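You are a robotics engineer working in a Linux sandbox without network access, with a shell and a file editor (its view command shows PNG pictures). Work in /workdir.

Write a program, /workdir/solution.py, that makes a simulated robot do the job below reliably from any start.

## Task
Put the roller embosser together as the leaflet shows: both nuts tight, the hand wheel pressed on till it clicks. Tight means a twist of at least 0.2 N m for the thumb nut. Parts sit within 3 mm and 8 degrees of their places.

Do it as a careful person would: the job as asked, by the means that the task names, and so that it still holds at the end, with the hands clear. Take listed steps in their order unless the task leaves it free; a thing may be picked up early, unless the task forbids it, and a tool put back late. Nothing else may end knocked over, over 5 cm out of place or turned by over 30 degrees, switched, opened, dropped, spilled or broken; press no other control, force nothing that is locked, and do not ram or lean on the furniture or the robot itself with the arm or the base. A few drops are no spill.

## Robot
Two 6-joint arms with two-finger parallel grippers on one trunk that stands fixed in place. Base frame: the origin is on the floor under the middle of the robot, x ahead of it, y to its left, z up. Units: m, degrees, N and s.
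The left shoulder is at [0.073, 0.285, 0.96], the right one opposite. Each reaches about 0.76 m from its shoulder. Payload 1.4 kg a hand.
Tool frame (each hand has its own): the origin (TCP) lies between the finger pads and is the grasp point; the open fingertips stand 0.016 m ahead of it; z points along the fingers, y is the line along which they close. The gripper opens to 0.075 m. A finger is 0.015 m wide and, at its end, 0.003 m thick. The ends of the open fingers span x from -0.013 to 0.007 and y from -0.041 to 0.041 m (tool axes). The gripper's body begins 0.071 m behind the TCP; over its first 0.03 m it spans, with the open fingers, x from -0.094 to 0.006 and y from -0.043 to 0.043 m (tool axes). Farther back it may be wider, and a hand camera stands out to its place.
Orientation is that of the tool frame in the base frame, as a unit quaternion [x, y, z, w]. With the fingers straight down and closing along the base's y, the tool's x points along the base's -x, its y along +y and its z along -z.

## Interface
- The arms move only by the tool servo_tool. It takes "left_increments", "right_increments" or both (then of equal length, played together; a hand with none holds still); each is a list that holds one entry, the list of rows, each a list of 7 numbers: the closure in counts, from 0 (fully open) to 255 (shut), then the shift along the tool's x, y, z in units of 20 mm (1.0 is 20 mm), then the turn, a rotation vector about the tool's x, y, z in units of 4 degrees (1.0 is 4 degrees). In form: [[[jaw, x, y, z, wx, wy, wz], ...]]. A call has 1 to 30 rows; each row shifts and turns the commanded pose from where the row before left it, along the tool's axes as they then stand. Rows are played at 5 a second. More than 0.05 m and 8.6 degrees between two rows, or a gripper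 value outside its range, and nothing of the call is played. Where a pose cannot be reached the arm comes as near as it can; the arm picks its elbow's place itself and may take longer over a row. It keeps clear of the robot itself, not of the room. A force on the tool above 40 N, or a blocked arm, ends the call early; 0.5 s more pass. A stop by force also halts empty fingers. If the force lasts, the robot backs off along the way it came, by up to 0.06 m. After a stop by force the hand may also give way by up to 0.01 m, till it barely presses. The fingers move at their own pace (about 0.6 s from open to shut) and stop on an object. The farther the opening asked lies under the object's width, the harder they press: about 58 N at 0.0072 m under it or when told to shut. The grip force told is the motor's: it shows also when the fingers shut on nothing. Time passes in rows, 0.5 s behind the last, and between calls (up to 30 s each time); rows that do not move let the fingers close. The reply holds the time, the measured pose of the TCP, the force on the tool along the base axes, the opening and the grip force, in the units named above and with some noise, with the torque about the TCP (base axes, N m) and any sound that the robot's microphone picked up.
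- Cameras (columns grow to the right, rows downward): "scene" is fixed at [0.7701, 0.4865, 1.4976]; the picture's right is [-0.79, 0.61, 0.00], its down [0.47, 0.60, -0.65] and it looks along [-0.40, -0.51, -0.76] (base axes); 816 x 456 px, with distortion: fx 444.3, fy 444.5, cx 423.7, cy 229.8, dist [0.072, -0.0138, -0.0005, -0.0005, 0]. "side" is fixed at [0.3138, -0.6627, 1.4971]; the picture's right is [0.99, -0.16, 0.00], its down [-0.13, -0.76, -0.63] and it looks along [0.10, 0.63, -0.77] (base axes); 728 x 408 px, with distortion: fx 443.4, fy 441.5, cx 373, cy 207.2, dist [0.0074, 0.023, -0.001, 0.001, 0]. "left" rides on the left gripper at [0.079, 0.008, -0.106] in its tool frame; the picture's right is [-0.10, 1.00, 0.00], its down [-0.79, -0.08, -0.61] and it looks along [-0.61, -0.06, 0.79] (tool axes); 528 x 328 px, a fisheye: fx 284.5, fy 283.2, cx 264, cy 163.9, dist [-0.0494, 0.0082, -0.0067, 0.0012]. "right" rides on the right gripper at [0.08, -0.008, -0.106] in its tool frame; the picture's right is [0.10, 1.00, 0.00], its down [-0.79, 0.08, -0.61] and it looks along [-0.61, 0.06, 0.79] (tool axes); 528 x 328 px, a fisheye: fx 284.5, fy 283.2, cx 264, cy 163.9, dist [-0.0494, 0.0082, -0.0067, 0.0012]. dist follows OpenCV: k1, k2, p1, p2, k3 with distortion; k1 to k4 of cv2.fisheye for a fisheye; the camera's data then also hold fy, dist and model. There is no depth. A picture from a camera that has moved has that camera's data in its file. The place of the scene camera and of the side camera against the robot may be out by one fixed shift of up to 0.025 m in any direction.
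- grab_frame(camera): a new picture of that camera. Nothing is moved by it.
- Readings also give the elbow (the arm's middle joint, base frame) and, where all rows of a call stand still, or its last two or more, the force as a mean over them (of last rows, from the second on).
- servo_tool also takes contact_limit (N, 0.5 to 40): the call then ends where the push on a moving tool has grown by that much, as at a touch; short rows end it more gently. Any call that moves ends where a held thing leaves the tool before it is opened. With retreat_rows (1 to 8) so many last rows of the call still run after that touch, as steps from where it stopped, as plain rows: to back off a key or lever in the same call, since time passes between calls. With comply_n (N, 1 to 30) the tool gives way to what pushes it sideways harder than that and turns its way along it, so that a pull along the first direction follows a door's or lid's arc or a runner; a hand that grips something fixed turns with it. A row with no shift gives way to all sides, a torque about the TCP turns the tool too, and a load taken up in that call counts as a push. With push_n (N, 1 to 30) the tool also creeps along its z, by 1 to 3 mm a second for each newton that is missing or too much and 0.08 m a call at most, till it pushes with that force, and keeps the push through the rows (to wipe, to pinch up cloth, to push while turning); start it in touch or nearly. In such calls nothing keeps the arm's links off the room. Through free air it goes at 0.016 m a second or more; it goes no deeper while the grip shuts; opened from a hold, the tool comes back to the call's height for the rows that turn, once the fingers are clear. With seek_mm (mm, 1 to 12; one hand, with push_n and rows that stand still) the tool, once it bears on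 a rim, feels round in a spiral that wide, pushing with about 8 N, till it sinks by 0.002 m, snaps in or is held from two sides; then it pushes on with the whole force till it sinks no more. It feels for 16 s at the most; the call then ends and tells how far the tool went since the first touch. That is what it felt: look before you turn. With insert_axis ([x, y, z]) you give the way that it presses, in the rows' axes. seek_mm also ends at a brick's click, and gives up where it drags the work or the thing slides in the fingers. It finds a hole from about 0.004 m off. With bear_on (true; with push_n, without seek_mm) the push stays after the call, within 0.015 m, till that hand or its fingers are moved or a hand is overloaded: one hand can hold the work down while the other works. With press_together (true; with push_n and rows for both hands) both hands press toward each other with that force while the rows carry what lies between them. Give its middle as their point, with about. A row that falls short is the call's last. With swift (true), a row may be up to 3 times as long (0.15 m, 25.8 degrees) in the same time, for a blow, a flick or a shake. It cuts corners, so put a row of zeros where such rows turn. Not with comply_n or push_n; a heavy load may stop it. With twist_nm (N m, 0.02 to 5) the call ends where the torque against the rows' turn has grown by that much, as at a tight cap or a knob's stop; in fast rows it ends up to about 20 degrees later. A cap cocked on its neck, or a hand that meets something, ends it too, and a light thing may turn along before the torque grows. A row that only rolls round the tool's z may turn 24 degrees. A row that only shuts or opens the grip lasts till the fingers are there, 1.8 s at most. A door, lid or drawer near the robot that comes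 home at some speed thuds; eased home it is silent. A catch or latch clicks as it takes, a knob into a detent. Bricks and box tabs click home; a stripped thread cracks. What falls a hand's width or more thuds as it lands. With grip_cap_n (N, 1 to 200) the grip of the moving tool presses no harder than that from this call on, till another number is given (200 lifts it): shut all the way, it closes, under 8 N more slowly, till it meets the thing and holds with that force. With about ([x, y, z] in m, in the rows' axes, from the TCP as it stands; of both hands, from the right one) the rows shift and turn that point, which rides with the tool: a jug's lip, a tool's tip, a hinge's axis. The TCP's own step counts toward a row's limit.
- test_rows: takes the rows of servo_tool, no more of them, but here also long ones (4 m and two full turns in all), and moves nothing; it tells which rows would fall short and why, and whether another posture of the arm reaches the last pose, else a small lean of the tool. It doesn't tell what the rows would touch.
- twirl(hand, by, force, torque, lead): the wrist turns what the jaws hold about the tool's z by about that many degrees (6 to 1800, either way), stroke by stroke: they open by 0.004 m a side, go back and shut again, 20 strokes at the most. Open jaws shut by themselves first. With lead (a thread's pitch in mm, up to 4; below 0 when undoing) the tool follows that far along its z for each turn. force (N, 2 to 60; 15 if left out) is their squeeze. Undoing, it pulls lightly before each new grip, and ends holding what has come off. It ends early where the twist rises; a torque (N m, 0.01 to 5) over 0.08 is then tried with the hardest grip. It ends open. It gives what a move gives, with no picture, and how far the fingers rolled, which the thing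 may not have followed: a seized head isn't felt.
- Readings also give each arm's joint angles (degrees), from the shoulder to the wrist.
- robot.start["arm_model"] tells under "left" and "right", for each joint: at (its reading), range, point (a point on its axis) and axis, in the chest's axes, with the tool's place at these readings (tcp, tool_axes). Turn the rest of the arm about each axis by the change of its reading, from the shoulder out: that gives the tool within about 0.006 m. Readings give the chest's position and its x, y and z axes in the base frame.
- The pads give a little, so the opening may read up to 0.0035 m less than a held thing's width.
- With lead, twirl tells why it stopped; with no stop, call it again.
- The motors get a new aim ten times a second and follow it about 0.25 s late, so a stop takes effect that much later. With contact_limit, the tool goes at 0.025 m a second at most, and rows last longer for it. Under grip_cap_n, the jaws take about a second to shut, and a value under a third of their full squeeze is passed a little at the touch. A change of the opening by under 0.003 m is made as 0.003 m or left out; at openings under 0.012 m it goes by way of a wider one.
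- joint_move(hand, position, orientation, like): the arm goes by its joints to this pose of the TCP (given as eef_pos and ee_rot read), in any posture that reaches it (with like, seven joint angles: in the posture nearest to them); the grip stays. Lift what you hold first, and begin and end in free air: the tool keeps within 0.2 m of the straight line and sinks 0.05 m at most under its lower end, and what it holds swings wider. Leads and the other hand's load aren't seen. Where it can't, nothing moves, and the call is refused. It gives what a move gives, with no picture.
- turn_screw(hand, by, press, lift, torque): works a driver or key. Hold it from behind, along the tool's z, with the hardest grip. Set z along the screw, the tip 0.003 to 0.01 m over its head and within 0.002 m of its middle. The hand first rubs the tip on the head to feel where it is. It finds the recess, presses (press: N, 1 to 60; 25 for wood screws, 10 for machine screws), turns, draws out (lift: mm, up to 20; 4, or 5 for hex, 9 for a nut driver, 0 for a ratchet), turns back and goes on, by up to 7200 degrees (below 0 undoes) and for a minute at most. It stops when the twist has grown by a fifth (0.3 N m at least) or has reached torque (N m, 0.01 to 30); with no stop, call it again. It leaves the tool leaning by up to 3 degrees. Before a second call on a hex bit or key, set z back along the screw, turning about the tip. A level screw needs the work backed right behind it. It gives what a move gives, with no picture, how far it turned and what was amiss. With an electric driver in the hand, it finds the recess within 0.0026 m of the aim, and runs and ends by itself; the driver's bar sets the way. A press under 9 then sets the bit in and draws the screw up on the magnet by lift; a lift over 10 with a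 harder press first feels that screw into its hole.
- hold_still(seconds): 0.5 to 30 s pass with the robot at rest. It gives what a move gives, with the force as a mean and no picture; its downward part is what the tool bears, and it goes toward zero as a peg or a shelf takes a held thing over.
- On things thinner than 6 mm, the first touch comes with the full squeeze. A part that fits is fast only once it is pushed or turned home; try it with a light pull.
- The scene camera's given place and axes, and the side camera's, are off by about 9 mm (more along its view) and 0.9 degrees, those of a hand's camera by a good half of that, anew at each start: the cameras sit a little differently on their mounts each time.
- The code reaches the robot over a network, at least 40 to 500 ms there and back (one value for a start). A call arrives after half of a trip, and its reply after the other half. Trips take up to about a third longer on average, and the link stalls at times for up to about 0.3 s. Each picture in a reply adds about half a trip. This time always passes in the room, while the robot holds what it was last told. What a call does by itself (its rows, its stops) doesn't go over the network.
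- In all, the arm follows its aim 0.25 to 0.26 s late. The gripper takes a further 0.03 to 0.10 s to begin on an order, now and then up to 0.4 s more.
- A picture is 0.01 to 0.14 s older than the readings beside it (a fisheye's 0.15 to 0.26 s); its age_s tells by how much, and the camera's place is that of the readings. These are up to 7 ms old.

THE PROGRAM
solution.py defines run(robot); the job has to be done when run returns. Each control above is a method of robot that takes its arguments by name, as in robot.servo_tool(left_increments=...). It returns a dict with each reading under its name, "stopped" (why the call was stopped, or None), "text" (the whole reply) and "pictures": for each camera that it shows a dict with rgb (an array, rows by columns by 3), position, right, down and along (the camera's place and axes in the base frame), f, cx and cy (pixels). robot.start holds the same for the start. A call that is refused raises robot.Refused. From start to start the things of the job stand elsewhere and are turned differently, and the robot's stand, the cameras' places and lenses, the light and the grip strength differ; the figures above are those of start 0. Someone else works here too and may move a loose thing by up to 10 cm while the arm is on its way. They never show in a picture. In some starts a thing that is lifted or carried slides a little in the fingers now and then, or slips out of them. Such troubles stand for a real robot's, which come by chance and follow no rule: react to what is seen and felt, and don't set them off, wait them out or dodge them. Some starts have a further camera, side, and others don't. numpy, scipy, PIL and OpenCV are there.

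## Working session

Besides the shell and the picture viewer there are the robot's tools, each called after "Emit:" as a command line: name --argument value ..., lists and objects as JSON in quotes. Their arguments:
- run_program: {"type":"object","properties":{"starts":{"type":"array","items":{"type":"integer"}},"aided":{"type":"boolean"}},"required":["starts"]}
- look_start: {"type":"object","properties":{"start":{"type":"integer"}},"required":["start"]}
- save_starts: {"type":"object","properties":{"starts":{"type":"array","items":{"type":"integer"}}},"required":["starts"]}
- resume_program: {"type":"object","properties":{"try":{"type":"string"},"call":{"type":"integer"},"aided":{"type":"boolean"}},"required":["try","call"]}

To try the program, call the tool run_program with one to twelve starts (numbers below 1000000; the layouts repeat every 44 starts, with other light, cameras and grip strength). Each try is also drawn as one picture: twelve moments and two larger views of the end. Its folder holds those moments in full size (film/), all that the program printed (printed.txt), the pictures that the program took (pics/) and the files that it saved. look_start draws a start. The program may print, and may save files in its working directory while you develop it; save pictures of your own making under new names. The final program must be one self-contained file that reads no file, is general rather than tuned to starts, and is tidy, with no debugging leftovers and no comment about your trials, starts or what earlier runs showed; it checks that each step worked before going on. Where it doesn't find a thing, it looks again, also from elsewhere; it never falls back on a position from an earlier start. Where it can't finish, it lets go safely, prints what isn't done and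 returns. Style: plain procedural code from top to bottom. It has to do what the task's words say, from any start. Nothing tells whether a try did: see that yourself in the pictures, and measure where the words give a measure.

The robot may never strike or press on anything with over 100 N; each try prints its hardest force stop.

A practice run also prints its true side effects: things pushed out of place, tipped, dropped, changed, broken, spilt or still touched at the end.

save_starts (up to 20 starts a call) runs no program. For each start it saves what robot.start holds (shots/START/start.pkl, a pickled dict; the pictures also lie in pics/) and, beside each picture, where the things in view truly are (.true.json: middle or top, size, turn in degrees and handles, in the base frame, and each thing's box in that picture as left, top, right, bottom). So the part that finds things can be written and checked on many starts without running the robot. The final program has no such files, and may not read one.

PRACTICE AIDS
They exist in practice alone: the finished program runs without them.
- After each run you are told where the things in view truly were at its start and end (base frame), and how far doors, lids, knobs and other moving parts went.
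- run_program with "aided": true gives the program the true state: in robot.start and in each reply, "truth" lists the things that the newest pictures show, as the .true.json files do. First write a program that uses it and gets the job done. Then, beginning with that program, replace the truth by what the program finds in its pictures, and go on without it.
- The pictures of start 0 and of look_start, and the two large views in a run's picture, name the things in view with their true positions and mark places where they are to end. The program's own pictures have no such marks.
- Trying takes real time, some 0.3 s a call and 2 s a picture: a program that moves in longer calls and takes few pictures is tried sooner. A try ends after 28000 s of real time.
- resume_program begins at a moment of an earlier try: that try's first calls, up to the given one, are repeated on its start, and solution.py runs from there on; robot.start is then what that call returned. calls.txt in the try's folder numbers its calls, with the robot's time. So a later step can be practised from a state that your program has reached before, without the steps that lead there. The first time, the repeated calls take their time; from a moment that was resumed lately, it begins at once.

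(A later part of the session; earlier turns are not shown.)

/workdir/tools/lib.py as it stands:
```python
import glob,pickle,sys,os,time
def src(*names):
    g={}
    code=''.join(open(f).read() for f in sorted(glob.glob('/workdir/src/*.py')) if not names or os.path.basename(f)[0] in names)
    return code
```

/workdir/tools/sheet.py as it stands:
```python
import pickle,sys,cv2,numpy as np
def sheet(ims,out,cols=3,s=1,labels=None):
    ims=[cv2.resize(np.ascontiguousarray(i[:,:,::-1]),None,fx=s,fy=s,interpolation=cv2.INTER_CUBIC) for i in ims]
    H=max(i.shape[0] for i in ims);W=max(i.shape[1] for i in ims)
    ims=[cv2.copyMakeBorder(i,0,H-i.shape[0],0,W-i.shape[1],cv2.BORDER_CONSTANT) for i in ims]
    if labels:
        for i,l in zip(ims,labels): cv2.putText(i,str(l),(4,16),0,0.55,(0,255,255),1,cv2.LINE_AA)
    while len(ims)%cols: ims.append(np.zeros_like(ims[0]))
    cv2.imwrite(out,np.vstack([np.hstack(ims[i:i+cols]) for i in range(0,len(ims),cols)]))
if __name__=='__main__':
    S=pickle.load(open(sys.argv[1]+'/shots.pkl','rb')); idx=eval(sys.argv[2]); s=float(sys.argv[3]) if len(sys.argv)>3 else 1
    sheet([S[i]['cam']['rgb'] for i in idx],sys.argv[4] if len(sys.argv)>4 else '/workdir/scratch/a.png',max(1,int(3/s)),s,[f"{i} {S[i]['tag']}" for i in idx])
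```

```bash
cd /workdir && ls && wc -l src/*.py && cat solution.py && cat live.py | head -80
```

```text
pics
runs
scratch
shots
solution.py
src
start0
tools
   189 src/a_geom.py
   102 src/b_track.py
    93 src/c_arm.py
   103 src/d_parts.py
   188 src/e_fit.py
    93 src/f_find.py
   265 src/g_detect.py
   199 src/h_robot.py
   156 src/j_survey.py
   312 src/k_plan.py
   187 src/l_handle.py
   153 src/m_frame.py
   159 src/m_seat.py
    74 src/n_check.py
    90 src/n_nuts.py
    43 src/o_wheel.py
    84 src/p_build.py
  2490 total
import sys; sys.path.insert(0,'/workdir/tools')
from live import *cat: live.py: No such file or directory
```

```bash
cd /workdir && cat src/k_plan.py src/p_build.py
```

```text
# ---------------------------------------------------------------- planning how to take a part and where to put it

def seat(kind, name, y, z, x=0.0, turned=np.eye(4)):
    return {"kind": kind, "name": name, "pose": shift(x * MM, y * MM, z * MM) @ turned}


def pair(kind, name, z, turned=np.eye(4)):
    return [seat(kind, name, AXIS_Y, z, x, turned) for x in (-SLOT_X, SLOT_X)]


# The parts' places in the frame, in the leaflet's order.
SEATS = (pair("half", "lower half bearing", SILL + 7) + [seat("rubber", "rubber roller", AXIS_Y, SILL + 14)]
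         + pair("double", "double bearing", SILL + 29) + [seat("flower", "flower roller", AXIS_Y, SILL + 44)]
         + pair("half", "upper half bearing", SILL + 51, turn(X, 180)) + pair("pad", "spring pad", SILL + 64)
         + [seat("bridge", "top bridge", AXIS_Y, POST_TOP + 3)]
         + [seat("nut", "thumb nut", AXIS_Y + s * STUD_Y, POST_TOP + 11, s * SLOT_X) for s in (-1, 1)]
         + [seat("feed", "feed plate", FEED_Y, FEED_TOP + 5.5), seat("wheel", "hand wheel", AXIS_Y, SILL + 14, 104)])
SLIDERS = ("half", "double", "pad")
SMALL = SLIDERS + ("nut",)
HALF_TURNS = [np.eye(4), turn(Z, 180)]
ALL_HALF_TURNS = HALF_TURNS + [turn(X, 180), turn(Y, 180)]
ROLLS = [turn(X, angle) for angle in range(0, 360, 10)]
# The turns after which a part is the same as before.
SYMMETRIES = {"half": HALF_TURNS, "double": ALL_HALF_TURNS, "pad": ALL_HALF_TURNS, "bridge": HALF_TURNS, "feed": HALF_TURNS,
              "rubber": ROLLS, "flower": ROLLS, "wheel": ROLLS,
              "nut": [turn(Z, angle) @ turn(X, over) for angle in range(0, 360, 15) for over in (0, 180)]}
LOOK_ALIKES = dict(SYMMETRIES, wheel=[roll @ half for roll in ROLLS for half in HALF_TURNS])


def patch(*boxes):
    """Points a millimetre apart on flat boxes."""
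    return np.vstack([np.stack(np.meshgrid(*[spaced(*sorted(span), 1) for span in np.reshape(box, (3, 2))]), -1).reshape(-1, 3) for box in boxes])


def pinches(axis, width, lobes, anchors, depths, least, angles=range(0, 360, 10), extra=0.0):
    """Grasps across an axis, with an anchor so far before the TCP, whose fingers cover the least area (mm2) of each lobe."""
    closing, first, found = np.eye(3)[axis], Z if axis < 2 else X, []
    for angle in angles:
        along = -spin(np.radians(angle) * closing) @ first
        for sign in (1, -1):
            axes = np.transpose([np.cross(sign * closing, along), sign * closing, along])
            for anchor in anchors:
                for aside, depth in [(aside, depth) for aside in (0, -4) for depth in depths]:
                    tcp = anchor - axes @ (aside, 0, depth)
                    x, _, z = np.transpose((np.vstack(lobes) - tcp) @ axes)
                    covered = (z < 14.5) & (x < 5.5) & (x > np.interp(-z, -FINGER[:, 0], FINGER[:, 1]) + 1)
                    area = min(part.sum() for part in np.split(covered, len(lobes)))
                    if area >= least:
                        cost = extra + 12 * np.sqrt(least / area) + 0.3 * abs(aside) + 0.08 * np.linalg.norm(anchor)
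                        found.append((pose(axes, tcp * MM), width * MM, cost, axis))
    return found


def slider_grasps(height, upper, lower):
    top, middle = height / 2, [np.zeros(3)]
    face = patch((0, 0, -5.5, 5.5, lower - top, top - upper), *[(0, 0, t * 5.5, t * 16, -top, top) for t in (-1, 1)])
    depths = (5, 9, 12, 15, 19) if height > 20 else (5, 8, 10, 11.5, 13, 14.5)
    return (pinches(0, 19, [face], middle, depths, 40)
            + pinches(1, 32, [patch((s * 6.5, s * 9.5, 0, 0, -top, top)) for s in (-1, 1)], middle, depths, 5, extra=8)
            + [grasp for s in (-1, 1) for grasp in pinches(1, 32, [patch((s * 6.5, s * 9.5, 0, 0, -top, top))], [s * 8 * X], (6, 10), 22, extra=30)]
            + pinches(2, height, [patch((-9.5, 9.5, t * 5.5, t * 11, 0, 0)) for t in (-1, 1)], middle, (5, 8, 10), 8, extra=5))


def make_grasps(kind):
    """The grasps of a kind of part: poses of the tool in its frame, widths, costs and closing axes."""
    from_above, middle = range(-50, 51, 10), [np.zeros(3)]
    if kind in SLIDERS:
        found = slider_grasps(*{"half": (14, 5, 0), "double": (30, 5, 5), "pad": (12, 0, 0)}[kind])
    elif kind in ROLLERS:
        found = pinches(1, 30, [patch((-49, 49, 0, 0, -1.5, 1.5))], np.outer((0, -15, 15, -28, 28), X), (5, 8), 30, from_above)
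    elif kind == "bridge":
        found = pinches(1, 24, [patch((-66, 66, 0, 0, -3, 3))], np.outer((0, -25, 25, -50, 50), X), (9, 11, 12.5, 14), 10, from_above)
        found += pinches(0, 24, [patch((80, 80, 13, 30, -3, 3))], [np.array([80, 22.5, 0])], (11, 12.5, 14), 15, from_above, 30)
        found += pinches(0, 24, [patch((80, 80, -13, -30, -3, 3))], [np.array([80, -22.5, 0])], (11, 12.5, 14), 15, from_above, 30)
    elif kind == "feed":
        found = pinches(1, 44, [patch((-66, 66, 0, 0, -5.5, -1.5))], np.outer((0, -20, 20), X) - 3.5 * Z, (8, 10, 12), 25, from_above)
        found += pinches(0, 3, [patch((48.5, 48.5, -22, 22, -1.5, 5.5))], np.outer((-12, 12), Y) + (48.5, 0, 2), (11, 12.5, 14), 20, from_above)
    elif kind == "nut":
        found = pinches(1, 26, [patch((-1.5, 1.5, 0, 0, -5, 5))], middle, (9, 11, 12, 13.5), 12, range(-90, 91, 10))
        found += pinches(2, 10, [patch((-9, 9, -9, 9, 0, 0))], middle, (10, 14), 40, [90], 5)
    else:
        found = pinches(1, 48, [patch((-7, 7, 0, 0, -1.5, 1.5))], middle, (5,), 25, from_above)
        found += pinches(0, 14, [patch((0, 0, -17, 17, -17, 17))], middle, (10, 18), 60, [0], 5)
    return dict(zip(("poses", "widths", "costs", "axes"), map(np.array, zip(*found))))


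def rise_past(pieces, points, direction, margin):
    """How far the points have to move in a direction to be past the convex pieces, grown by the margin, for good."""
    planes, starts = np.vstack(pieces), np.cumsum([0] + [len(piece) for piece in pieces[:-1]])
    slope = planes[:, :3] @ direction
    slope[np.abs(slope) < 1e-6] = 1e-6
    where = (margin - planes[:, 3:] - planes[:, :3] @ points.T) / slope[:, None]
    leave = np.minimum.reduceat(np.where(slope[:, None] > 0, where, np.inf), starts)
    enter = np.maximum.reduceat(np.where(slope[:, None] < 0, where, -np.inf), starts)
    return leave[enter < leave].max(initial=-1.0)


def needed_rise(tool, opening, things, direction, margin):
    """How far the gripper has to be drawn back in a direction to be clear of the things from there on."""
    gripper, rises = gripper_shape(opening), [-1.0]
    for thing in things:
        local = inverse(thing["pose"]) @ tool
        points, corners, way = apply(local, gripper["points"]), thing["shape"]["corners"], direction @ thing["pose"][:3, :3]
        low, high = corners.min(0) - 0.03, corners.max(0) + 0.03
        near = ((points > low) & (points < high)).all(1)
        if near.any():
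            rises.append(rise_past(thing["shape"]["pieces"], points[near], way, margin))
            if thing["kind"] not in ("ground", "leaflet", "stand"):
                edges = apply(inverse(local), thing["shape"]["points"][::2])
                rises.append(rise_past(gripper["pieces"], edges[np.abs(edges[:, 1]) < 0.07], -direction @ tool[:3, :3], margin))
    return max(rises)


# The gripper's outermost points: those of a finger, which move with it, and those of the body and the camera.
FINGER_POINTS = np.array([(6, 0, 16), (-4.7, 0, 16), (6, 2.6, 16), (-4.7, 2.6, 16), (-13.2, 2, 8), (-12, 8, -12), (-45, 7, -26), (-94, 10, -42)]) * MM
BODY_POINTS = np.array([(x, y, z) for x, half_width, z in ((-96, 48, -56), (8, 48, -56), (98, 22, -92)) for y in (-half_width, 0, half_width)]) * MM
LEAST_GAP = {"bridge": 0.2 * MM, "nut": 0.8 * MM}
# How far a part may be left to fall or slide into its place, and onto the mat.
MOST_DROP, MOST_DROP_ON_MAT = {"half": 18 * MM, "double": 12 * MM, "pad": 6 * MM, "rubber": 3 * MM, "flower": 3 * MM}, 5 * MM
REGRASP_COST = 45
# The last stretch to a grasp runs along the fingers.
APPROACH = 0.018
# Turns of the tool against a grasp (degrees). A part squares itself in closing fingers, and falls flat where it is let go tipped.
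SQUARE = [(0, 0, 0)]
ASKEW = [(a, 0, b) for a in (0, 12, -12, 24, -24) for b in (0, 12, -12, 24, -24)]
TIPPED = [(0, a, 0) for a in (0, 12, -12, 24, -24)]


def outer_points(tools, openings):
    """For each tool pose and opening, the gripper's outermost points."""
    finger = FINGER_POINTS + np.multiply.outer(openings, Y / 2)[:, None]
    points = np.hstack([finger, finger * (1, -1, 1), np.tile(BODY_POINTS, (len(tools), 1, 1))])
    return points @ tools[:, :3, :3].transpose(0, 2, 1) + tools[:, None, :3, 3]


def touching(points, things):
    """Which sets of points have one inside one of the things."""
    found = np.zeros(len(points), bool)
    if len(points):
        low, high = points.min((0, 1)), points.max((0, 1))
        for thing in things:
            corners = apply(thing["pose"], thing["shape"]["corners"])
            if (corners.min(0) < high).all() and (corners.max(0) > low).all():
                near = ((points > corners.min(0)) & (points < corners.max(0))).all(2) & ~found[:, None]
                found[np.nonzero(near)[0][distance_to(thing["shape"]["pieces"], apply(inverse(thing["pose"]), points[near])) < 0]] = True
    return found


def reach_costs(cell, tools):
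    """For each arm and tool pose, a cost that grows with the tilt and near the joints' ends; infinite beyond them."""
    costs = []
    for arm in cell["arms"]:
        room = joint_room(arm, tools)
        close = np.maximum(0.15 - np.hypot(*(tools[:, :2, 3] - arm["shoulder"][:2]).T), 0)
        roll = np.abs(np.degrees(joints_at(arm, tools)[:, 4:])) @ (0.05, 0.03)
        costs.append(np.where(room > 0, 0.2 * np.maximum(9 - room, 0) ** 2 + 1000 * close + roll, np.inf))
    return np.array(costs) + 0.005 * np.degrees(np.arccos(np.clip(-tools[:, 2, 2], -1, 1))) ** 2


def hover_pose(tool):
    return shift(z=0.022) @ tool @ shift(z=-APPROACH)


def obstacles(cell, thing):
    return [other for other in cell["things"] + [cell["rests"], cell["leaflet"]] if other is not thing]


def station(cell, thing, where, role, skews=SQUARE):
    """A pose where a part is taken, laid down or seated, with the costs of that by arm, variant (symmetry and skew) and grasp."""
    kind = thing["kind"]
    if kind not in cell["grasps"]:
        cell["grasps"][kind] = make_grasps(kind)
    grasps, symmetries = cell["grasps"][kind], np.array(SYMMETRIES[kind] * len(skews))
    skews = np.repeat(skews, len(SYMMETRIES[kind]), axis=0)
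    turns = np.array([nudged(np.eye(4), np.r_[0, 0, 0, np.radians(skew)], 0.01 * Z) for skew in skews])
    poses, sizes = where @ symmetries, np.linalg.norm(skews, axis=1)
    usable = np.einsum("vi,gij,vj->vg", poses[:, 2, :3], grasps["poses"][:, :3, :3], turns[:, :3, 2]) < -0.55
    if role == "seat":
        usable &= grasps["axes"] == (0 if kind in SLIDERS + ("feed",) else 1)
    variant, grasp = np.nonzero(usable)
    tools = poses[variant] @ grasps["poses"][grasp] @ turns[variant]
    drops = {"take": 0 * sizes, "lay": MOST_DROP_ON_MAT + 0.2 * MM * sizes, "seat": 0 * sizes + MOST_DROP.get(kind, 0)}[role]
    points = outer_points(tools, grasps["widths"][grasp] + 5 * MM) + drops[variant, None, None] * Z
    free = ~touching(points, [cell["ground"], STAND] + obstacles(cell, thing))
    costs = np.full((2,) + usable.shape, np.inf, np.float32)
    costs[:, variant[free], grasp[free]] = reach_costs(cell, tools[free]) + grasps["costs"][grasp[free]] / 2 + sizes[variant[free]]
    return {"role": role, "poses": poses, "symmetries": symmetries, "turns": turns, "sizes": sizes, "drops": drops,
            "costs": costs, "best": costs.min(1), "checked": {}}


def check_grasp(cell, thing, place, variant, grasp):
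    """Raises the cost of a grasp at a station by what stands in its way, and notes how it is done. Returns the rise in cost."""
    kind, grasps, others = thing["kind"], cell["grasps"][thing["kind"]], obstacles(cell, thing)
    tool, width = place["poses"][variant] @ grasps["poses"][grasp] @ place["turns"][variant], grasps["widths"][grasp]
    held, rise, extra = tool @ inverse(grasps["poses"][grasp]), 0.0, np.inf
    way = cell["frame"]["pose"][:3, 0] if (kind, place["role"]) == ("wheel", "seat") else Z
    if place["role"] == "take":
        for side, margin, cost in ((7, 3, 0), (4.5, 2, 6), (3, 0.8, 20)):
            opening = min(width + (2 * side + 0.45 * place["sizes"][variant]) * MM, 0.074)
            if (needed_rise(tool, opening, [cell["ground"]], Z, LEAST_GAP.get(kind, 1.2 * MM)) <= 0
                    and needed_rise(tool, opening, others, -tool[:3, 2], margin * MM) <= 0):
                eye = apply(hover_pose(tool), cell["arms"][0]["mount"][:3, 3] * (1, 0, 1))
                extra = cost + 40 * blocked(STAND["shape"]["pieces"], thing["pose"][None, :3, 3] - 0.015 * X, eye)[0]
                break
    else:
        opening = width + (5 if place["role"] == "seat" else 12) * MM
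        rise = max(needed_rise(tool, opening, others + [cell["ground"]], way, 1.5 * MM), needed_rise(tool, width, others, way, 1.5 * MM), 0)
        if place["role"] == "lay":
            rise = max(rise, cell["mat"]["pose"][2, 3] - apply(held, thing["shape"]["corners"])[:, 2].min())
        if rise <= place["drops"][variant]:
            extra = 700 * rise
    passed = (tool, tool @ shift(z=-APPROACH) if place["role"] == "take" else shift(*0.055 * way[:2]) @ tool)
    if extra < np.inf and any(needed_rise(one, opening, [STAND], Z, 0.01) > 0 for one in passed):
        extra = np.inf
    place["checked"][variant, grasp] = {"opening": opening, "rise": rise, "held": held, "pose": place["poses"][variant],
                                        "symmetry": place["symmetries"][variant], "skew": place["turns"][variant]}
    place["costs"][:, variant, grasp] += extra
    place["best"][:, grasp] = place["costs"][:, :, grasp].min(1)
    return extra


def cheapest_way(start, stages, goal):
    """The cheapest series of moves from the start by way of up to two stages: its cost, and for each move its ends, arm and grasp."""
    arriving, onward = [goal["best"]], []
    if stages:
        laying, taking = [np.array([stage[end]["best"] for stage in stages]) for end in (0, 1)]
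        for _ in range(2):
            onward.append((taking + arriving[-1]).min((1, 2)) + REGRASP_COST)
            arriving.append((laying + onward[-1][:, None, None]).min(0))
    totals = [(start["best"] + table).min() for table in arriving]
    moves, here = [], start
    for level in range(int(np.argmin(totals)), -1, -1):
        arm, grasp = np.unravel_index((here["best"] + arriving[level]).argmin(), here["best"].shape)
        there, following = stages[np.argmin(laying[:, arm, grasp] + onward[level - 1])] if level else (goal, None)
        moves.append((here, there, arm, grasp))
        here = following
    return min(totals), moves


def first_move(cell, thing, start, stages, goal, bound=np.inf):
    """The first move on the cheapest way all of whose grasps are free of obstacles, or None if that costs more than the bound."""
    for _ in range(1500):
        cost, moves = cheapest_way(start, stages, goal)
        if cost >= bound:
            break
        ends = [(place, place["costs"][arm, :, grasp].argmin(), grasp) for here, there, arm, grasp in moves for place in (here, there)]
        if not any(end[1:] not in end[0]["checked"] and check_grasp(cell, thing, *end) > 2 for end in ends):
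            (_, there, arm, grasp), grasps = moves[0], cell["grasps"][thing["kind"]]
            taking, release = [place["checked"][variant, grasp] for place, variant, _ in ends[:2]]
            return {"cost": cost, "moves": len(moves), "thing": thing, "arm": cell["arms"][arm], "final": there["role"] == "seat", "release": release,
                    "grasp": grasps["poses"][grasp], "width": grasps["widths"][grasp], **{key: taking[key] for key in ("opening", "symmetry", "skew")}}
    return None


def room_on_mat(cell, things):
    """For each spot of the grid, how far it is from the things; tall things count as nearer."""
    room = np.full(GRID.shape[:2], np.inf)
    for thing in things:
        points = apply(inverse(cell["mat"]["pose"]) @ thing["pose"], thing["shape"]["skin"])
        for height in (-1, 0.02, 0.04, 0.08):
            free = np.ones(GRID.shape[:2], np.uint8)
            free[grid_places(points[points[:, 2] > height])] = 0
            room = np.minimum(room, 4 * MM * cv2.distanceTransform(free, cv2.DIST_L2, 5) - 0.6 * max(height, 0))
    return room


def grid_places(points):
    """The rows and columns of the grid's spots nearest to points given on the mat."""
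    places = ((points[..., :2] - GRID[0, 0, :2]) / (4 * MM)).round().astype(int)
    return tuple(np.moveaxis(np.clip(places, 0, np.array(GRID.shape[:2]) - 1), -1, 0))


def resting_places(cell, thing, avoid=()):
    """Poses in which the part can lie on the mat: for each way of lying and each arm, one that it reaches well and that has room round it."""
    kind, mat, found = thing["kind"], cell["mat"]["pose"], []
    room = room_on_mat(cell, cell["things"] + [cell["rests"]] + list(avoid))
    spots = GRID[::3, ::3][(np.abs(GRID[::3, ::3, :2]) < (MAT_HALF - 30) * MM).all(2)]
    distances = [np.abs(np.linalg.norm((apply(mat, spots) - arm["shoulder"])[:, :2], axis=1) - 0.31) for arm in cell["arms"]]
    for lie in [lie for lie, _ in LIES[kind] if lie is UPRIGHT or kind == "half" and lie is not ON_END]:
        for yaw in range(0, 360 if kind == "wheel" or lie is ON_SIDE else 180, 20):
            outline_points = spots[:, None] + apply(turn(Z, yaw) @ lie, thing["shape"]["points"][::12])
            crowding = 4 * np.maximum(0.03 - room[grid_places(outline_points)].min(1), 0)
            crowding += 2 * np.maximum(np.abs(outline_points[..., :2]) - MAT_HALF * MM, 0).max((1, 2))
            for distance in distances:
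                best = np.argmin(distance + crowding + (crowding > 0.1))
                found.append(resting(cell, kind, mat @ shift(*spots[best]) @ turn(Z, yaw) @ lie))
    return found


def plan_move(cell, things, where):
    """The next move of whichever of the parts is most easily brought to a pose in the frame, or None."""
    kind, best = things[0]["kind"], None
    goal = station(cell, things[0], where, "seat")
    for taking, laying, good_enough in ((SQUARE, None, 55), (ASKEW, None, 70), (ASKEW, SQUARE, 130), (ASKEW, TIPPED, np.inf)):
        places = resting_places(cell, things[0]) if laying and kind not in ROLLERS else []
        stages = [(station(cell, things[0], place, "lay", laying if kind in SMALL else SQUARE), station(cell, things[0], place, "take")) for place in places]
        for thing in things:
            start = station(cell, thing, thing["pose"], "take", taking if kind in SMALL + ("bridge",) else SQUARE)
            best = first_move(cell, thing, start, stages, goal, best["cost"] if best else np.inf) or best
        if best and best["cost"] < good_enough:
            break
    return best


def plan_aside(cell, thing, avoid):
    """A move of a part to a free spot that is clear of the things to be avoided, or None."""
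    start, best = station(cell, thing, thing["pose"], "take", ASKEW), None
    for place in resting_places(cell, thing, avoid):
        best = first_move(cell, thing, start, [], station(cell, thing, place, "lay", TIPPED), best["cost"] if best else np.inf) or best
    return best


# ---------------------------------------------------------------- the assembly, step by step

def candidates(cell, kind):
    """The parts of a kind that may go in next: one that is stuck on its way in, or else the loose ones."""
    things = [thing for thing in cell["things"] if thing["kind"] == kind]
    return [thing for thing in things if thing["seat"] and "stuck" in thing["seat"]] or [thing for thing in things if not thing["seat"]]


def next_move(cell, place):
    """The next move that brings a part nearer to this place."""
    if not candidates(cell, place["kind"]):
        search(cell, place["kind"])
    if not candidates(cell, place["kind"]):
        raise Trouble("no " + place["name"] + " was found")
    plan = plan_move(cell, candidates(cell, place["kind"]), cell["frame"]["pose"] @ place["pose"])
    if not plan:
        raise Trouble("the " + place["name"] + " can't be taken where it lies")
    return plan


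def make_move(cell, plan, place):
    """Takes the part, and lays it down anew or puts it in. Returns whether it may now be in its place."""
    arm, thing = plan["arm"], plan["thing"]
    try:
        if not pick_up(cell, plan):
            return bool(thing["seat"])
        if plan["final"] and put_in(cell, plan, place["pose"]):
            return True
        set_down(cell, arm, arm["way back"] if plan["final"] else plan["release"])
    except Slip:
        let_go(cell, arm, plan["opening"], 0.02 * Z)
        if apart(thing["pose"], cell["frame"]["pose"] @ place["pose"])[0] < 0.1:
            return True
        look_for(cell, thing)
        return False
    if plan["final"]:
        find_frame(cell)
        bring_frame(cell)
    return False


def make_tight(cell, nut, place):
    """Screws a nut down till it is tight and seen to be down. Returns False if it has come off its stud."""
    nut["turns"] = 0.0
    for _ in range(4):
        arm, tight = screw_down(cell, nut)
        if sits(cell, arm, nut, place) and tight:
            return True
        if not any(thing is nut for thing in cell["things"]):
            return False
        nut["seat"] = place
    raise Trouble("a thumb nut did not get tight")


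def fit_part(cell, place):
    """Brings a part to its place in the frame and makes it fast there, beginning anew after a mishap."""
    kind, cell["clicked"] = place["kind"], False
    for _ in range(16):
        plan = next_move(cell, place)
        if make_move(cell, plan, place) and sits(cell, plan["arm"], plan["thing"], place, {"nut": NUT_TRAVEL, "wheel": MM}.get(kind, 0.0)):
            if kind == "wheel" and not any(press_wheel(cell) for _ in range(3)):
                raise Trouble("the hand wheel did not click home")
            if kind != "nut" or make_tight(cell, plan["thing"], place):
                return
    raise Trouble("the " + place["name"] + " did not go in")


def run(robot):
    cell, done = make_cell(robot), 0
    try:
        survey(cell)
        bring_frame(cell)
        for place in SEATS:
            fit_part(cell, place)
            done += 1
    except (Trouble, robot.Refused) as trouble:
        print("Stopped:", trouble)
        print("Not done:", ", ".join(place["name"] for place in SEATS[done:]))
    for arm in cell["arms"]:
        if arm["held"]:
            set_down(cell, arm, arm["way back"])
        park(cell, arm)
```

```bash
cd /workdir && cat src/h_robot.py src/l_handle.py
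```

```text
# ---------------------------------------------------------------- moving the arms

class Trouble(Exception):
    """A step can't be done; the message says why."""


class Slip(Exception):
    """The held part has left the fingers."""


def take_in(cell, reply):
    """Notes the readings of a reply. Returns whether the call ran to its end."""
    cell["reply"] = reply
    cell["clicked"] |= any(sound in reply["text"] for sound in ("snap", "click"))
    for arm in cell["arms"]:
        hand = arm["hand"]
        arm["read"] = pose(Rotation.from_quat(reply[hand + "_ee_rot"]).as_matrix(), reply[hand + "_eef_pos"])
        arm["opening"] = reply[hand + "_grip_width"]
        if arm["held"]:
            arm["held"]["pose"] = tool_now(arm) @ arm["in hand"]
    return not reply.get("stopped")


def tool_now(arm):
    """Where the tool truly is: by the arm's error, and by what the newest picture showed beyond that."""
    return nudged(true_tool(arm, arm["read"]), arm["beyond"])


def reading_for(arm, tool):
    return tool_at(arm, read_joints(arm, nudged(tool, -arm["beyond"])))


def rows_through(arm, readings):
    steps = [inverse(a) @ b for a, b in zip([arm["aim"]] + readings, readings)]
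    jaw = float(np.clip(255 * (1 - arm["asked"] / 0.075), 0, 255))
    return [[jaw] + (step[:3, 3] / 0.02).tolist() + (np.degrees(spin_of(step)) / 4).tolist() for step in steps]


def grips(arm, width):
    """Whether the shut fingers have something of this width between them."""
    return max(width - 4.2 * MM, 0.7 * MM) < arm["opening"] < width + 2 * MM


def play(cell, paths, **options):
    """Commands arms through lists of poses, given as they are to read. Returns whether it ran to the end."""
    limits = (0.7, 25) if options.get("swift") else (0.24, 8.4)
    paths = [(arm, [step for a, b in zip([arm["aim"]] + readings, readings) for step in line(a, b, *limits)]) for arm, readings in paths]
    count = max(len(readings) for _, readings in paths)
    paths = [(arm, list(readings) + [readings[-1]] * (count - len(readings))) for arm, readings in paths]
    for first in range(0, count, 30):
        rows = {arm["hand"] + "_increments": [rows_through(arm, readings[first:first + 30])] for arm, readings in paths}
        finished = take_in(cell, cell["robot"].servo_tool(**rows, **options))
        for arm, readings in paths:
            arm["aim"] = readings[first:first + 30][-1] if finished else arm["read"]
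            if arm["held"] and ("left the tool" in str(cell["reply"]["stopped"]) or not grips(arm, arm["width"])):
                arm["held"] = None
                raise Slip()
        if not finished:
            return False
    return True


def line(start, end, speed=0.1, degrees=6):
    """Poses a row apart on the straight way, at about that speed (m/s) and with at most so many degrees a row."""
    distance, angle = apart(start, end)
    count = int(max(distance / (0.2 * speed), angle / degrees)) + 1
    return [nudged(start, gap(start, end) * (k + 1) / count) for k in range(count)]


def set_opening(cell, arm, opening, **options):
    arm["asked"] = opening
    return play(cell, [(arm, [arm["aim"]])], **options)


def take_view(cell, arm):
    reply = cell["robot"].grab_frame(camera=arm["hand"])
    return make_view(arm, reply["pictures"][arm["hand"]], arm["opening"])


def make_cell(robot):
    """The robot with its arms, the parts of the kit as far as they are known, and the fixed surroundings."""
    arms = [{"hand": hand, "held": None, "beyond": np.zeros(6)} for hand in ("left", "right")]
    cell = {"robot": robot, "arms": arms, "things": [], "grasps": {}, "clicked": False}
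    take_in(cell, robot.start)
    for arm in arms:
        swing_axis = robot.start["arm_model"][arm["hand"]]["point"][0]
        arm["shoulder"] = np.array([swing_axis[0], swing_axis[1], 0]) + robot.start["chest position"][2] * Z
        arm["error"], arm["error weights"] = usual_error(arm), first_error_weights(arm)
        arm["given mount"] = arm["mount"] = inverse(arm["read"]) @ given_pose(robot.start["pictures"][arm["hand"]])
        arm["aim"], arm["asked"] = arm["read"], arm["opening"]
    cell["blank view"] = {"rgb": robot.start["pictures"]["left"]["rgb"], "lens": robot.start["pictures"]["left"]}
    return cell


def through_joints(arm, waypoints):
    """Poses a row apart while the joints go through these sets of readings, slowly at both ends."""
    waypoints = np.vstack([joints_at(arm, arm["aim"]), waypoints])
    places = np.linspace(0, len(waypoints) - 1, 4 * len(waypoints) + 5)
    fine = np.transpose([np.interp(places, np.arange(len(waypoints)), joint) for joint in waypoints.T])
    tools = tool_at(arm, fine)
    rows = np.cumsum([0] + [max(distance / 0.044, angle / 7.6, 1e-6) for distance, angle in map(apart, tools[:-1], tools[1:])])
    paces = np.ones(int(rows[-1] + 2.2))
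    paces[0] = paces[-1] = 0.4
    marks = np.cumsum(paces) / paces.sum() * rows[-1]
    return list(tool_at(arm, np.transpose([np.interp(marks, rows, joint) for joint in fine.T])))


def needed_lift(cell, arm, tool):
    """By how much the tool has to be raised for it, and what it holds, to pass safely over everything near it."""
    points = gripper_shape(arm["asked"])["points"][::3]
    if arm["held"]:
        points = np.vstack([points, apply(arm["in hand"], arm["held"]["shape"]["points"][::8])])
    points = apply(tool, points)
    on_mat = apply(inverse(cell["mat"]["pose"]), points)
    floor = np.full(len(points), 0.035 if cell["things"] else 0.125)
    before_leaflet = (on_mat[:, 1] > -0.40) & (on_mat[:, 1] < 0.17)
    floor = np.maximum(floor, before_leaflet * np.minimum(2 * (on_mat[:, 0] - 0.158), 0.28))
    floor = np.maximum(floor, (points[:, 0] < 0.172) * (0.88 - cell["mat"]["pose"][2, 3]))
    for thing in cell["things"]:
        if thing is not arm["held"]:
            corners = thing["shape"]["corners"]
            local = apply(inverse(thing["pose"]), points * (1, 1, 0) + thing["pose"][2, 3] * Z)
            near = np.linalg.norm(local - np.clip(local, corners.min(0), corners.max(0)), axis=1) < 0.035
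            floor = np.maximum(floor, near * (apply(thing["pose"], corners)[:, 2].max() - cell["mat"]["pose"][2, 3] + 0.014))
    return max((floor - on_mat[:, 2]).max(), 0.0)


def way_to(cell, arm, tool):
    """Poses a row apart: up as far as needed, over whatever lies between, and down to the tool pose."""
    start, end = joints_at(arm, tool_now(arm)), joints_at(arm, tool)
    tools = tool_at(arm, np.linspace(start, end, int(np.degrees(np.abs(end - start).max()) / 3.5) + 3))
    lifts = np.array([needed_lift(cell, arm, one) for one in tools])
    steps = np.abs(np.subtract.outer(np.arange(len(lifts)), np.arange(len(lifts))))
    lifts = (lifts - 0.012 * np.maximum(steps - 1, 0)).max(1)
    raised = [shift(z=lift) @ tools[0] for lift in np.arange(0.015, lifts[0], 0.015)]
    raised += [shift(z=lift) @ one for lift, one in zip(lifts, tools)]
    raised += [shift(z=lift) @ tool for lift in np.arange(0, lifts[-1] + 1e-6, 0.015)[::-1]]
    return through_joints(arm, within_limits(arm, np.array(raised)))


def within_limits(arm, tools):
    """The joint readings for these poses; a pose beyond the wrist's range is tipped about the fingertips."""
    highest = JOINT_HIGH[3] - max(joint_errors(arm["error"], np.radians([0, 30, 70, 80, 0, 0]))[3], 0) + np.radians(1)
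    for _ in range(6):
        joints = read_joints(arm, tools)
        tips = np.maximum(joints[:, 3] - highest, 0) + np.maximum(JOINT_LOW[2] - np.radians(2) - joints[:, 2], 0) / 2
        tools = np.array([nudged(one, np.r_[0, 0, 0, 0.6 * tip * np.sin(swing), -0.6 * tip * np.cos(swing), 0], apply(one, 0.016 * Z))
                          for one, tip, swing in zip(tools, np.minimum(tips, 0.3), joints[:, 0])])
    return np.clip(read_joints(arm, tools), JOINT_LOW - np.radians(3), JOINT_HIGH + np.radians(3))


def cut_short(arm):
    """Whether the arm is farther from its aim than it trails in free air; the robot drops what it can't reach."""
    distance, angle = apart(arm["aim"], arm["read"])
    return distance > 0.014 or angle > 2.2


def travel(cell, arm, tool, rest=1):
    """Takes the tool to a pose over whatever lies between. Returns whether it got there."""
    for _ in range(3):
        if cut_short(arm):
            arm["aim"] = arm["read"]
        readings = way_to(cell, arm, tool)
        arm["beyond"] = np.zeros(6)
        if play(cell, [(arm, readings + readings[-1:] * rest)]) and not cut_short(arm):
            return True
    return False


def park_joints(arm):
    return np.radians([20 * np.sign(arm["shoulder"][1]), 0, 95, 76, 0, 0])


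def park(cell, arm):
    tool = true_tool(arm, tool_at(arm, park_joints(arm)))
    if apart(tool_now(arm), tool)[0] > 0.02:
        travel(cell, arm, tool, 0)


def other_arm(cell, arm):
    return cell["arms"][arm is cell["arms"][0]]


def viewpoint(cell, arm, spot, distance, aside=0, tilt=-10):
    """A tool pose from which the hand's camera sees the spot above the fingers, and what that pose costs."""
    ray = arm["mount"][:3, :3] @ unit(np.array([0, -0.3, 1]))
    headings, tilts = [grid.ravel() for grid in np.meshgrid(np.arange(-90, 91, 15), np.arange(-10, 51, 5))]
    rotations = Rotation.from_euler("ZY", np.c_[headings + heading(spot - arm["shoulder"]), -tilts], degrees=True).as_matrix() @ DOWN
    tools = np.array([pose(rotation, spot - rotation @ (arm["mount"][:3, 3] + distance * ray)) for rotation in rotations])
    costs = np.abs(tilts - tilt) + 0.4 * np.abs(headings - aside) + 30 * np.maximum(2 - joint_room(arm, tools), 0)
    costs += 3000 * np.maximum(0.16 - np.hypot(*(tools[:, :2, 3] - arm["shoulder"][:2]).T), 0)
    eyes = tools[:, :3, :3] @ arm["mount"][:3, 3] + tools[:, :3, 3]
    costs += 60 * blocked(STAND["shape"]["pieces"], eyes, spot - 0.05 * X)
    best = np.argsort(costs)[:12]
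    lifts = np.array([needed_lift(cell, arm, tools[k]) for k in best])
    choice = np.argmin(costs[best] + 500 * lifts)
    return shift(z=lifts[choice]) @ tools[best[choice]], costs[best[choice]]


# ---------------------------------------------------------------- taking a part and setting it down

# A held part's blurred outline makes it seem nearer to the camera by this much.
SEEN_NEARER = 1.1 * MM


def advance(cell, arm, tool, speed=0.08, share=1.0, **options):
    """Moves the command by what lies between the tool and a pose, so that the arm's present lag is made up for."""
    step = share * gap(arm["read"], reading_for(arm, tool))
    return play(cell, [(arm, line(arm["aim"], nudged(arm["aim"], step), speed))], **options)


def settle_at(cell, arm, tool, tolerance=0.8 * MM, tries=3):
    for _ in range(tries):
        distance, angle = apart(tool_now(arm), tool)
        if distance > tolerance or angle > 0.8:
            advance(cell, arm, tool, share=0.85)


def refit(cell, view, thing):
    """Fits a loose part to a close view. Returns whether it is still about there."""
    kind, guesses = thing["kind"], []
    for look_alike in [np.eye(4)] + [turn(X, 180)] * (kind == "half"):
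        guess = make_thing(kind, thing["pose"] @ look_alike, spread_of((3.5 * MM, 3.5 * MM, 1.5 * MM), (1.5, 1.5, 6 if kind in SLIDERS else 1.5)))
        others = [other for other in cell["things"] if other is not thing]
        search_thing([view], guess, others)
        settle(cell, [view], guess, others, (4, 3, 2))
        guesses.append(guess)
    if (thing["unsure"] or max(guess["support"] for guess in guesses) < LEAST_SUPPORT[kind] + 0.12) and SHAPES[kind]["radius"] < 0.04:
        study_colours(cell, view, thing)
        turns = [pose(cell["mat"]["pose"][:3, :3]) @ one for one in orientations(kind)]
        guesses += filter(None, [fit_at(cell, [view], [evidence(view, kind)], kind, thing["pose"][:3, 3], turns, others, 0.014)])
    best = max(guesses, key=merit)
    if kind == "half":
        best["pose"] = with_groove(view, best["pose"], thing["pose"])
    else:
        best["pose"] = min((best["pose"] @ same for same in LOOK_ALIKES[kind]), key=lambda one: apart(one, thing["pose"])[1])
    thing["pose"], thing["support"], thing["unsure"] = best["pose"], best["support"], False
    return best["support"] > LEAST_SUPPORT[kind] and best["seen"] > 60


def grasp_pose(plan):
    """The planned grasp on the part as it is now known."""
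    return plan["thing"]["pose"] @ plan["symmetry"] @ plan["grasp"] @ plan["skew"]


def hover_over(cell, plan):
    """Brings the open fingers over the part and looks at it. Returns whether it is there."""
    arm = plan["arm"]
    park(cell, other_arm(cell, arm))
    arm["asked"] = max(plan["opening"], 0.04)
    travel(cell, arm, hover_pose(grasp_pose(plan)))
    if plan["thing"]["seat"]:
        return look_at_frame(cell, arm)["frame seen"]
    view = take_view(cell, arm)
    align(cell, view, plan["thing"])
    return refit(cell, view, plan["thing"])


def take(cell, plan):
    """Closes the fingers on the part and lifts it. Returns whether it is in the hand."""
    arm, thing, tool = plan["arm"], plan["thing"], grasp_pose(plan)
    arm["asked"] = plan["opening"]
    advance(cell, arm, tool @ shift(z=-APPROACH))
    settle_at(cell, arm, tool @ shift(z=-APPROACH), 1.2 * MM, 2)
    advance(cell, arm, tool)
    settle_at(cell, arm, tool, 1.2 * MM, 1)
    set_opening(cell, arm, 0.0)
    if not grips(arm, plan["width"]):
        thing["unsure"] = True
        let_go(cell, arm, plan["opening"], -APPROACH * tool[:3, 2])
        return False
    arm["in hand"] = arm["as taken"] = squared_up(inverse(tool_now(arm)) @ thing["pose"] @ plan["symmetry"], inverse(plan["grasp"]))
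    arm["way back"] = {"held": tool_now(arm) @ arm["in hand"], "pose": thing["pose"], "rise": 0.0, "opening": plan["opening"]}
    arm["held"], arm["width"], thing["seat"] = thing, plan["width"], None
    advance(cell, arm, shift(z=0.03) @ tool_now(arm))
    return True


def squared_up(in_hand, planned):
    """The pose in the hand that the closing fingers leave: as planned, but for what can slide between flat pads."""
    return nudged(planned, gap(planned, in_hand) * (1, 0, 1, 0, 1, 0))


def let_go(cell, arm, opening, away):
    """Opens the fingers, draws the hand back so far, and raises it clear of everything."""
    arm["held"] = None
    set_opening(cell, arm, opening)
    back = shift(*away) @ tool_now(arm)
    way = [reading_for(arm, tool) for tool in (back, shift(z=needed_lift(cell, arm, back)) @ back)]
    way = [nudged(arm["aim"], gap(arm["read"], reading)) for reading in way]
    play(cell, [(arm, line(arm["aim"], way[0], 0.06) + line(way[0], way[1], 0.12))])


def move_frame(cell, where):
    """Notes a new pose of the frame, with all that is in it."""
    for thing in cell["things"]:
        if thing["seat"]:
            thing["pose"] = where @ thing["seat"]["pose"]
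    cell["frame"]["pose"] = where


def fit_held(cell, view):
    """Fits the pose in the hand of what the hand holds: as it was taken, or slid in the fingers if that fits clearly better."""
    arm = view["arm"]
    tool, guesses = tool_now(arm), []
    others = [thing for thing in cell["things"] if thing is not arm["held"]]
    for slide in (1, 3.5):
        guess = make_thing(arm["held"]["kind"], tool @ arm["in hand"], spread_of(np.array([1.5 * slide, 0.6, 1.2 * slide]) * MM, (1.2, 4 * slide, 1.2), tool[:3, :3]))
        guess["expected"] = tool @ arm["as taken"]
        search_thing([view], guess, others)
        adjust([view], [guess], (4, 3, 3, 2, 2), others)
        guesses.append(guess)
    slid = merit(guesses[1]) > 1.5 * max(merit(guesses[0]), 0) + 15
    best = guesses[1] if slid else guesses[0]
    if best["seen"] > 80:
        arm["in hand"] = inverse(tool) @ shift(*SEEN_NEARER * unit((best["pose"] - view["camera"])[:3, 3])) @ best["pose"]
        arm["as taken"] = arm["in hand"] if slid else arm["as taken"]
    arm["held"].update(pose=tool @ arm["in hand"], support=best["support"], seen=best["seen"])


def set_down(cell, arm, release):
    """Lays the held part down."""
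    thing, end = arm["held"], shift(z=release["rise"]) @ release["held"]
    travel(cell, arm, shift(z=0.02) @ end @ inverse(arm["in hand"]))
    view = take_view(cell, arm)
    align(cell, view, thing)
    fit_held(cell, view)
    settle_at(cell, arm, shift(z=0.008) @ end @ inverse(arm["in hand"]), 1.5 * MM)
    advance(cell, arm, shift(z=-2.5 * MM) @ end @ inverse(arm["in hand"]), 0.03)
    let_go(cell, arm, release["opening"], -0.025 * tool_now(arm)[:3, 2])
    thing["pose"], thing["unsure"] = release["pose"], apart(release["pose"], release["held"])[1] > 5


def look_for(cell, thing):
    """Forgets where a part was and looks for it, beginning there."""
    cell["things"] = [other for other in cell["things"] if other is not thing]
    search(cell, thing["kind"], thing["pose"][:3, 3] * (1, 1, 0) + cell["mat"]["pose"][2, 3] * Z)


def pick_up(cell, plan):
    """Looks at the part, and takes it if it lies as planned. Returns whether it is in the hand."""
    thing, before = plan["thing"], plan["thing"]["pose"]
    if not hover_over(cell, plan):
        look_for(cell, thing)
        return False
    distance, angle = apart(before, thing["pose"])
    return distance < 0.008 and angle < 10 and take(cell, plan)


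def recover(cell, plan):
    """After a slip: raises the empty hand and looks for the part."""
    let_go(cell, plan["arm"], plan["opening"], 0.02 * Z)
    look_for(cell, plan["thing"])


def lay_aside(cell, thing, avoid):
    """Moves a part to a free spot that is clear of the things to be avoided."""
    for _ in range(4):
        plan = any(other is thing for other in cell["things"]) and plan_aside(cell, thing, avoid)
        try:
            if plan and pick_up(cell, plan):
                set_down(cell, plan["arm"], plan["release"])
                return
        except Slip:
            recover(cell, plan)


def look_at_frame(cell, arm):
    """Takes a view and fits the frame, the hand's place and the pose of what it holds. Returns the view."""
    view = take_view(cell, arm)
    frame = make_thing("frame", cell["frame"]["pose"], spread_of((2.5 * MM, 2.5 * MM, 0.01 * MM), (0.01, 0.01, 1)))
    others = [thing for thing in cell["things"] if thing is not cell["frame"]]
    view["camera"] = tool_now(arm) @ arm["mount"]
    search_camera(view, [frame], others, spread_of(2 * MM, 0.6))
    adjust([view], [frame], (4, 3, 3, 2, 2), others, CAMERA_SPREAD)
    view["frame seen"] = frame["support"] > LEAST_SUPPORT["frame"] or frame["seen"] < 150
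    cell["frame"]["support"] = frame["support"]
    if view["frame seen"]:
        move_frame(cell, frame["pose"])
        arm["beyond"] = gap(true_tool(arm, arm["read"]), view["camera"] @ inverse(arm["mount"]))
    view["camera"] = tool_now(arm) @ arm["mount"]
    if arm["held"]:
        fit_held(cell, view)
    return view
```

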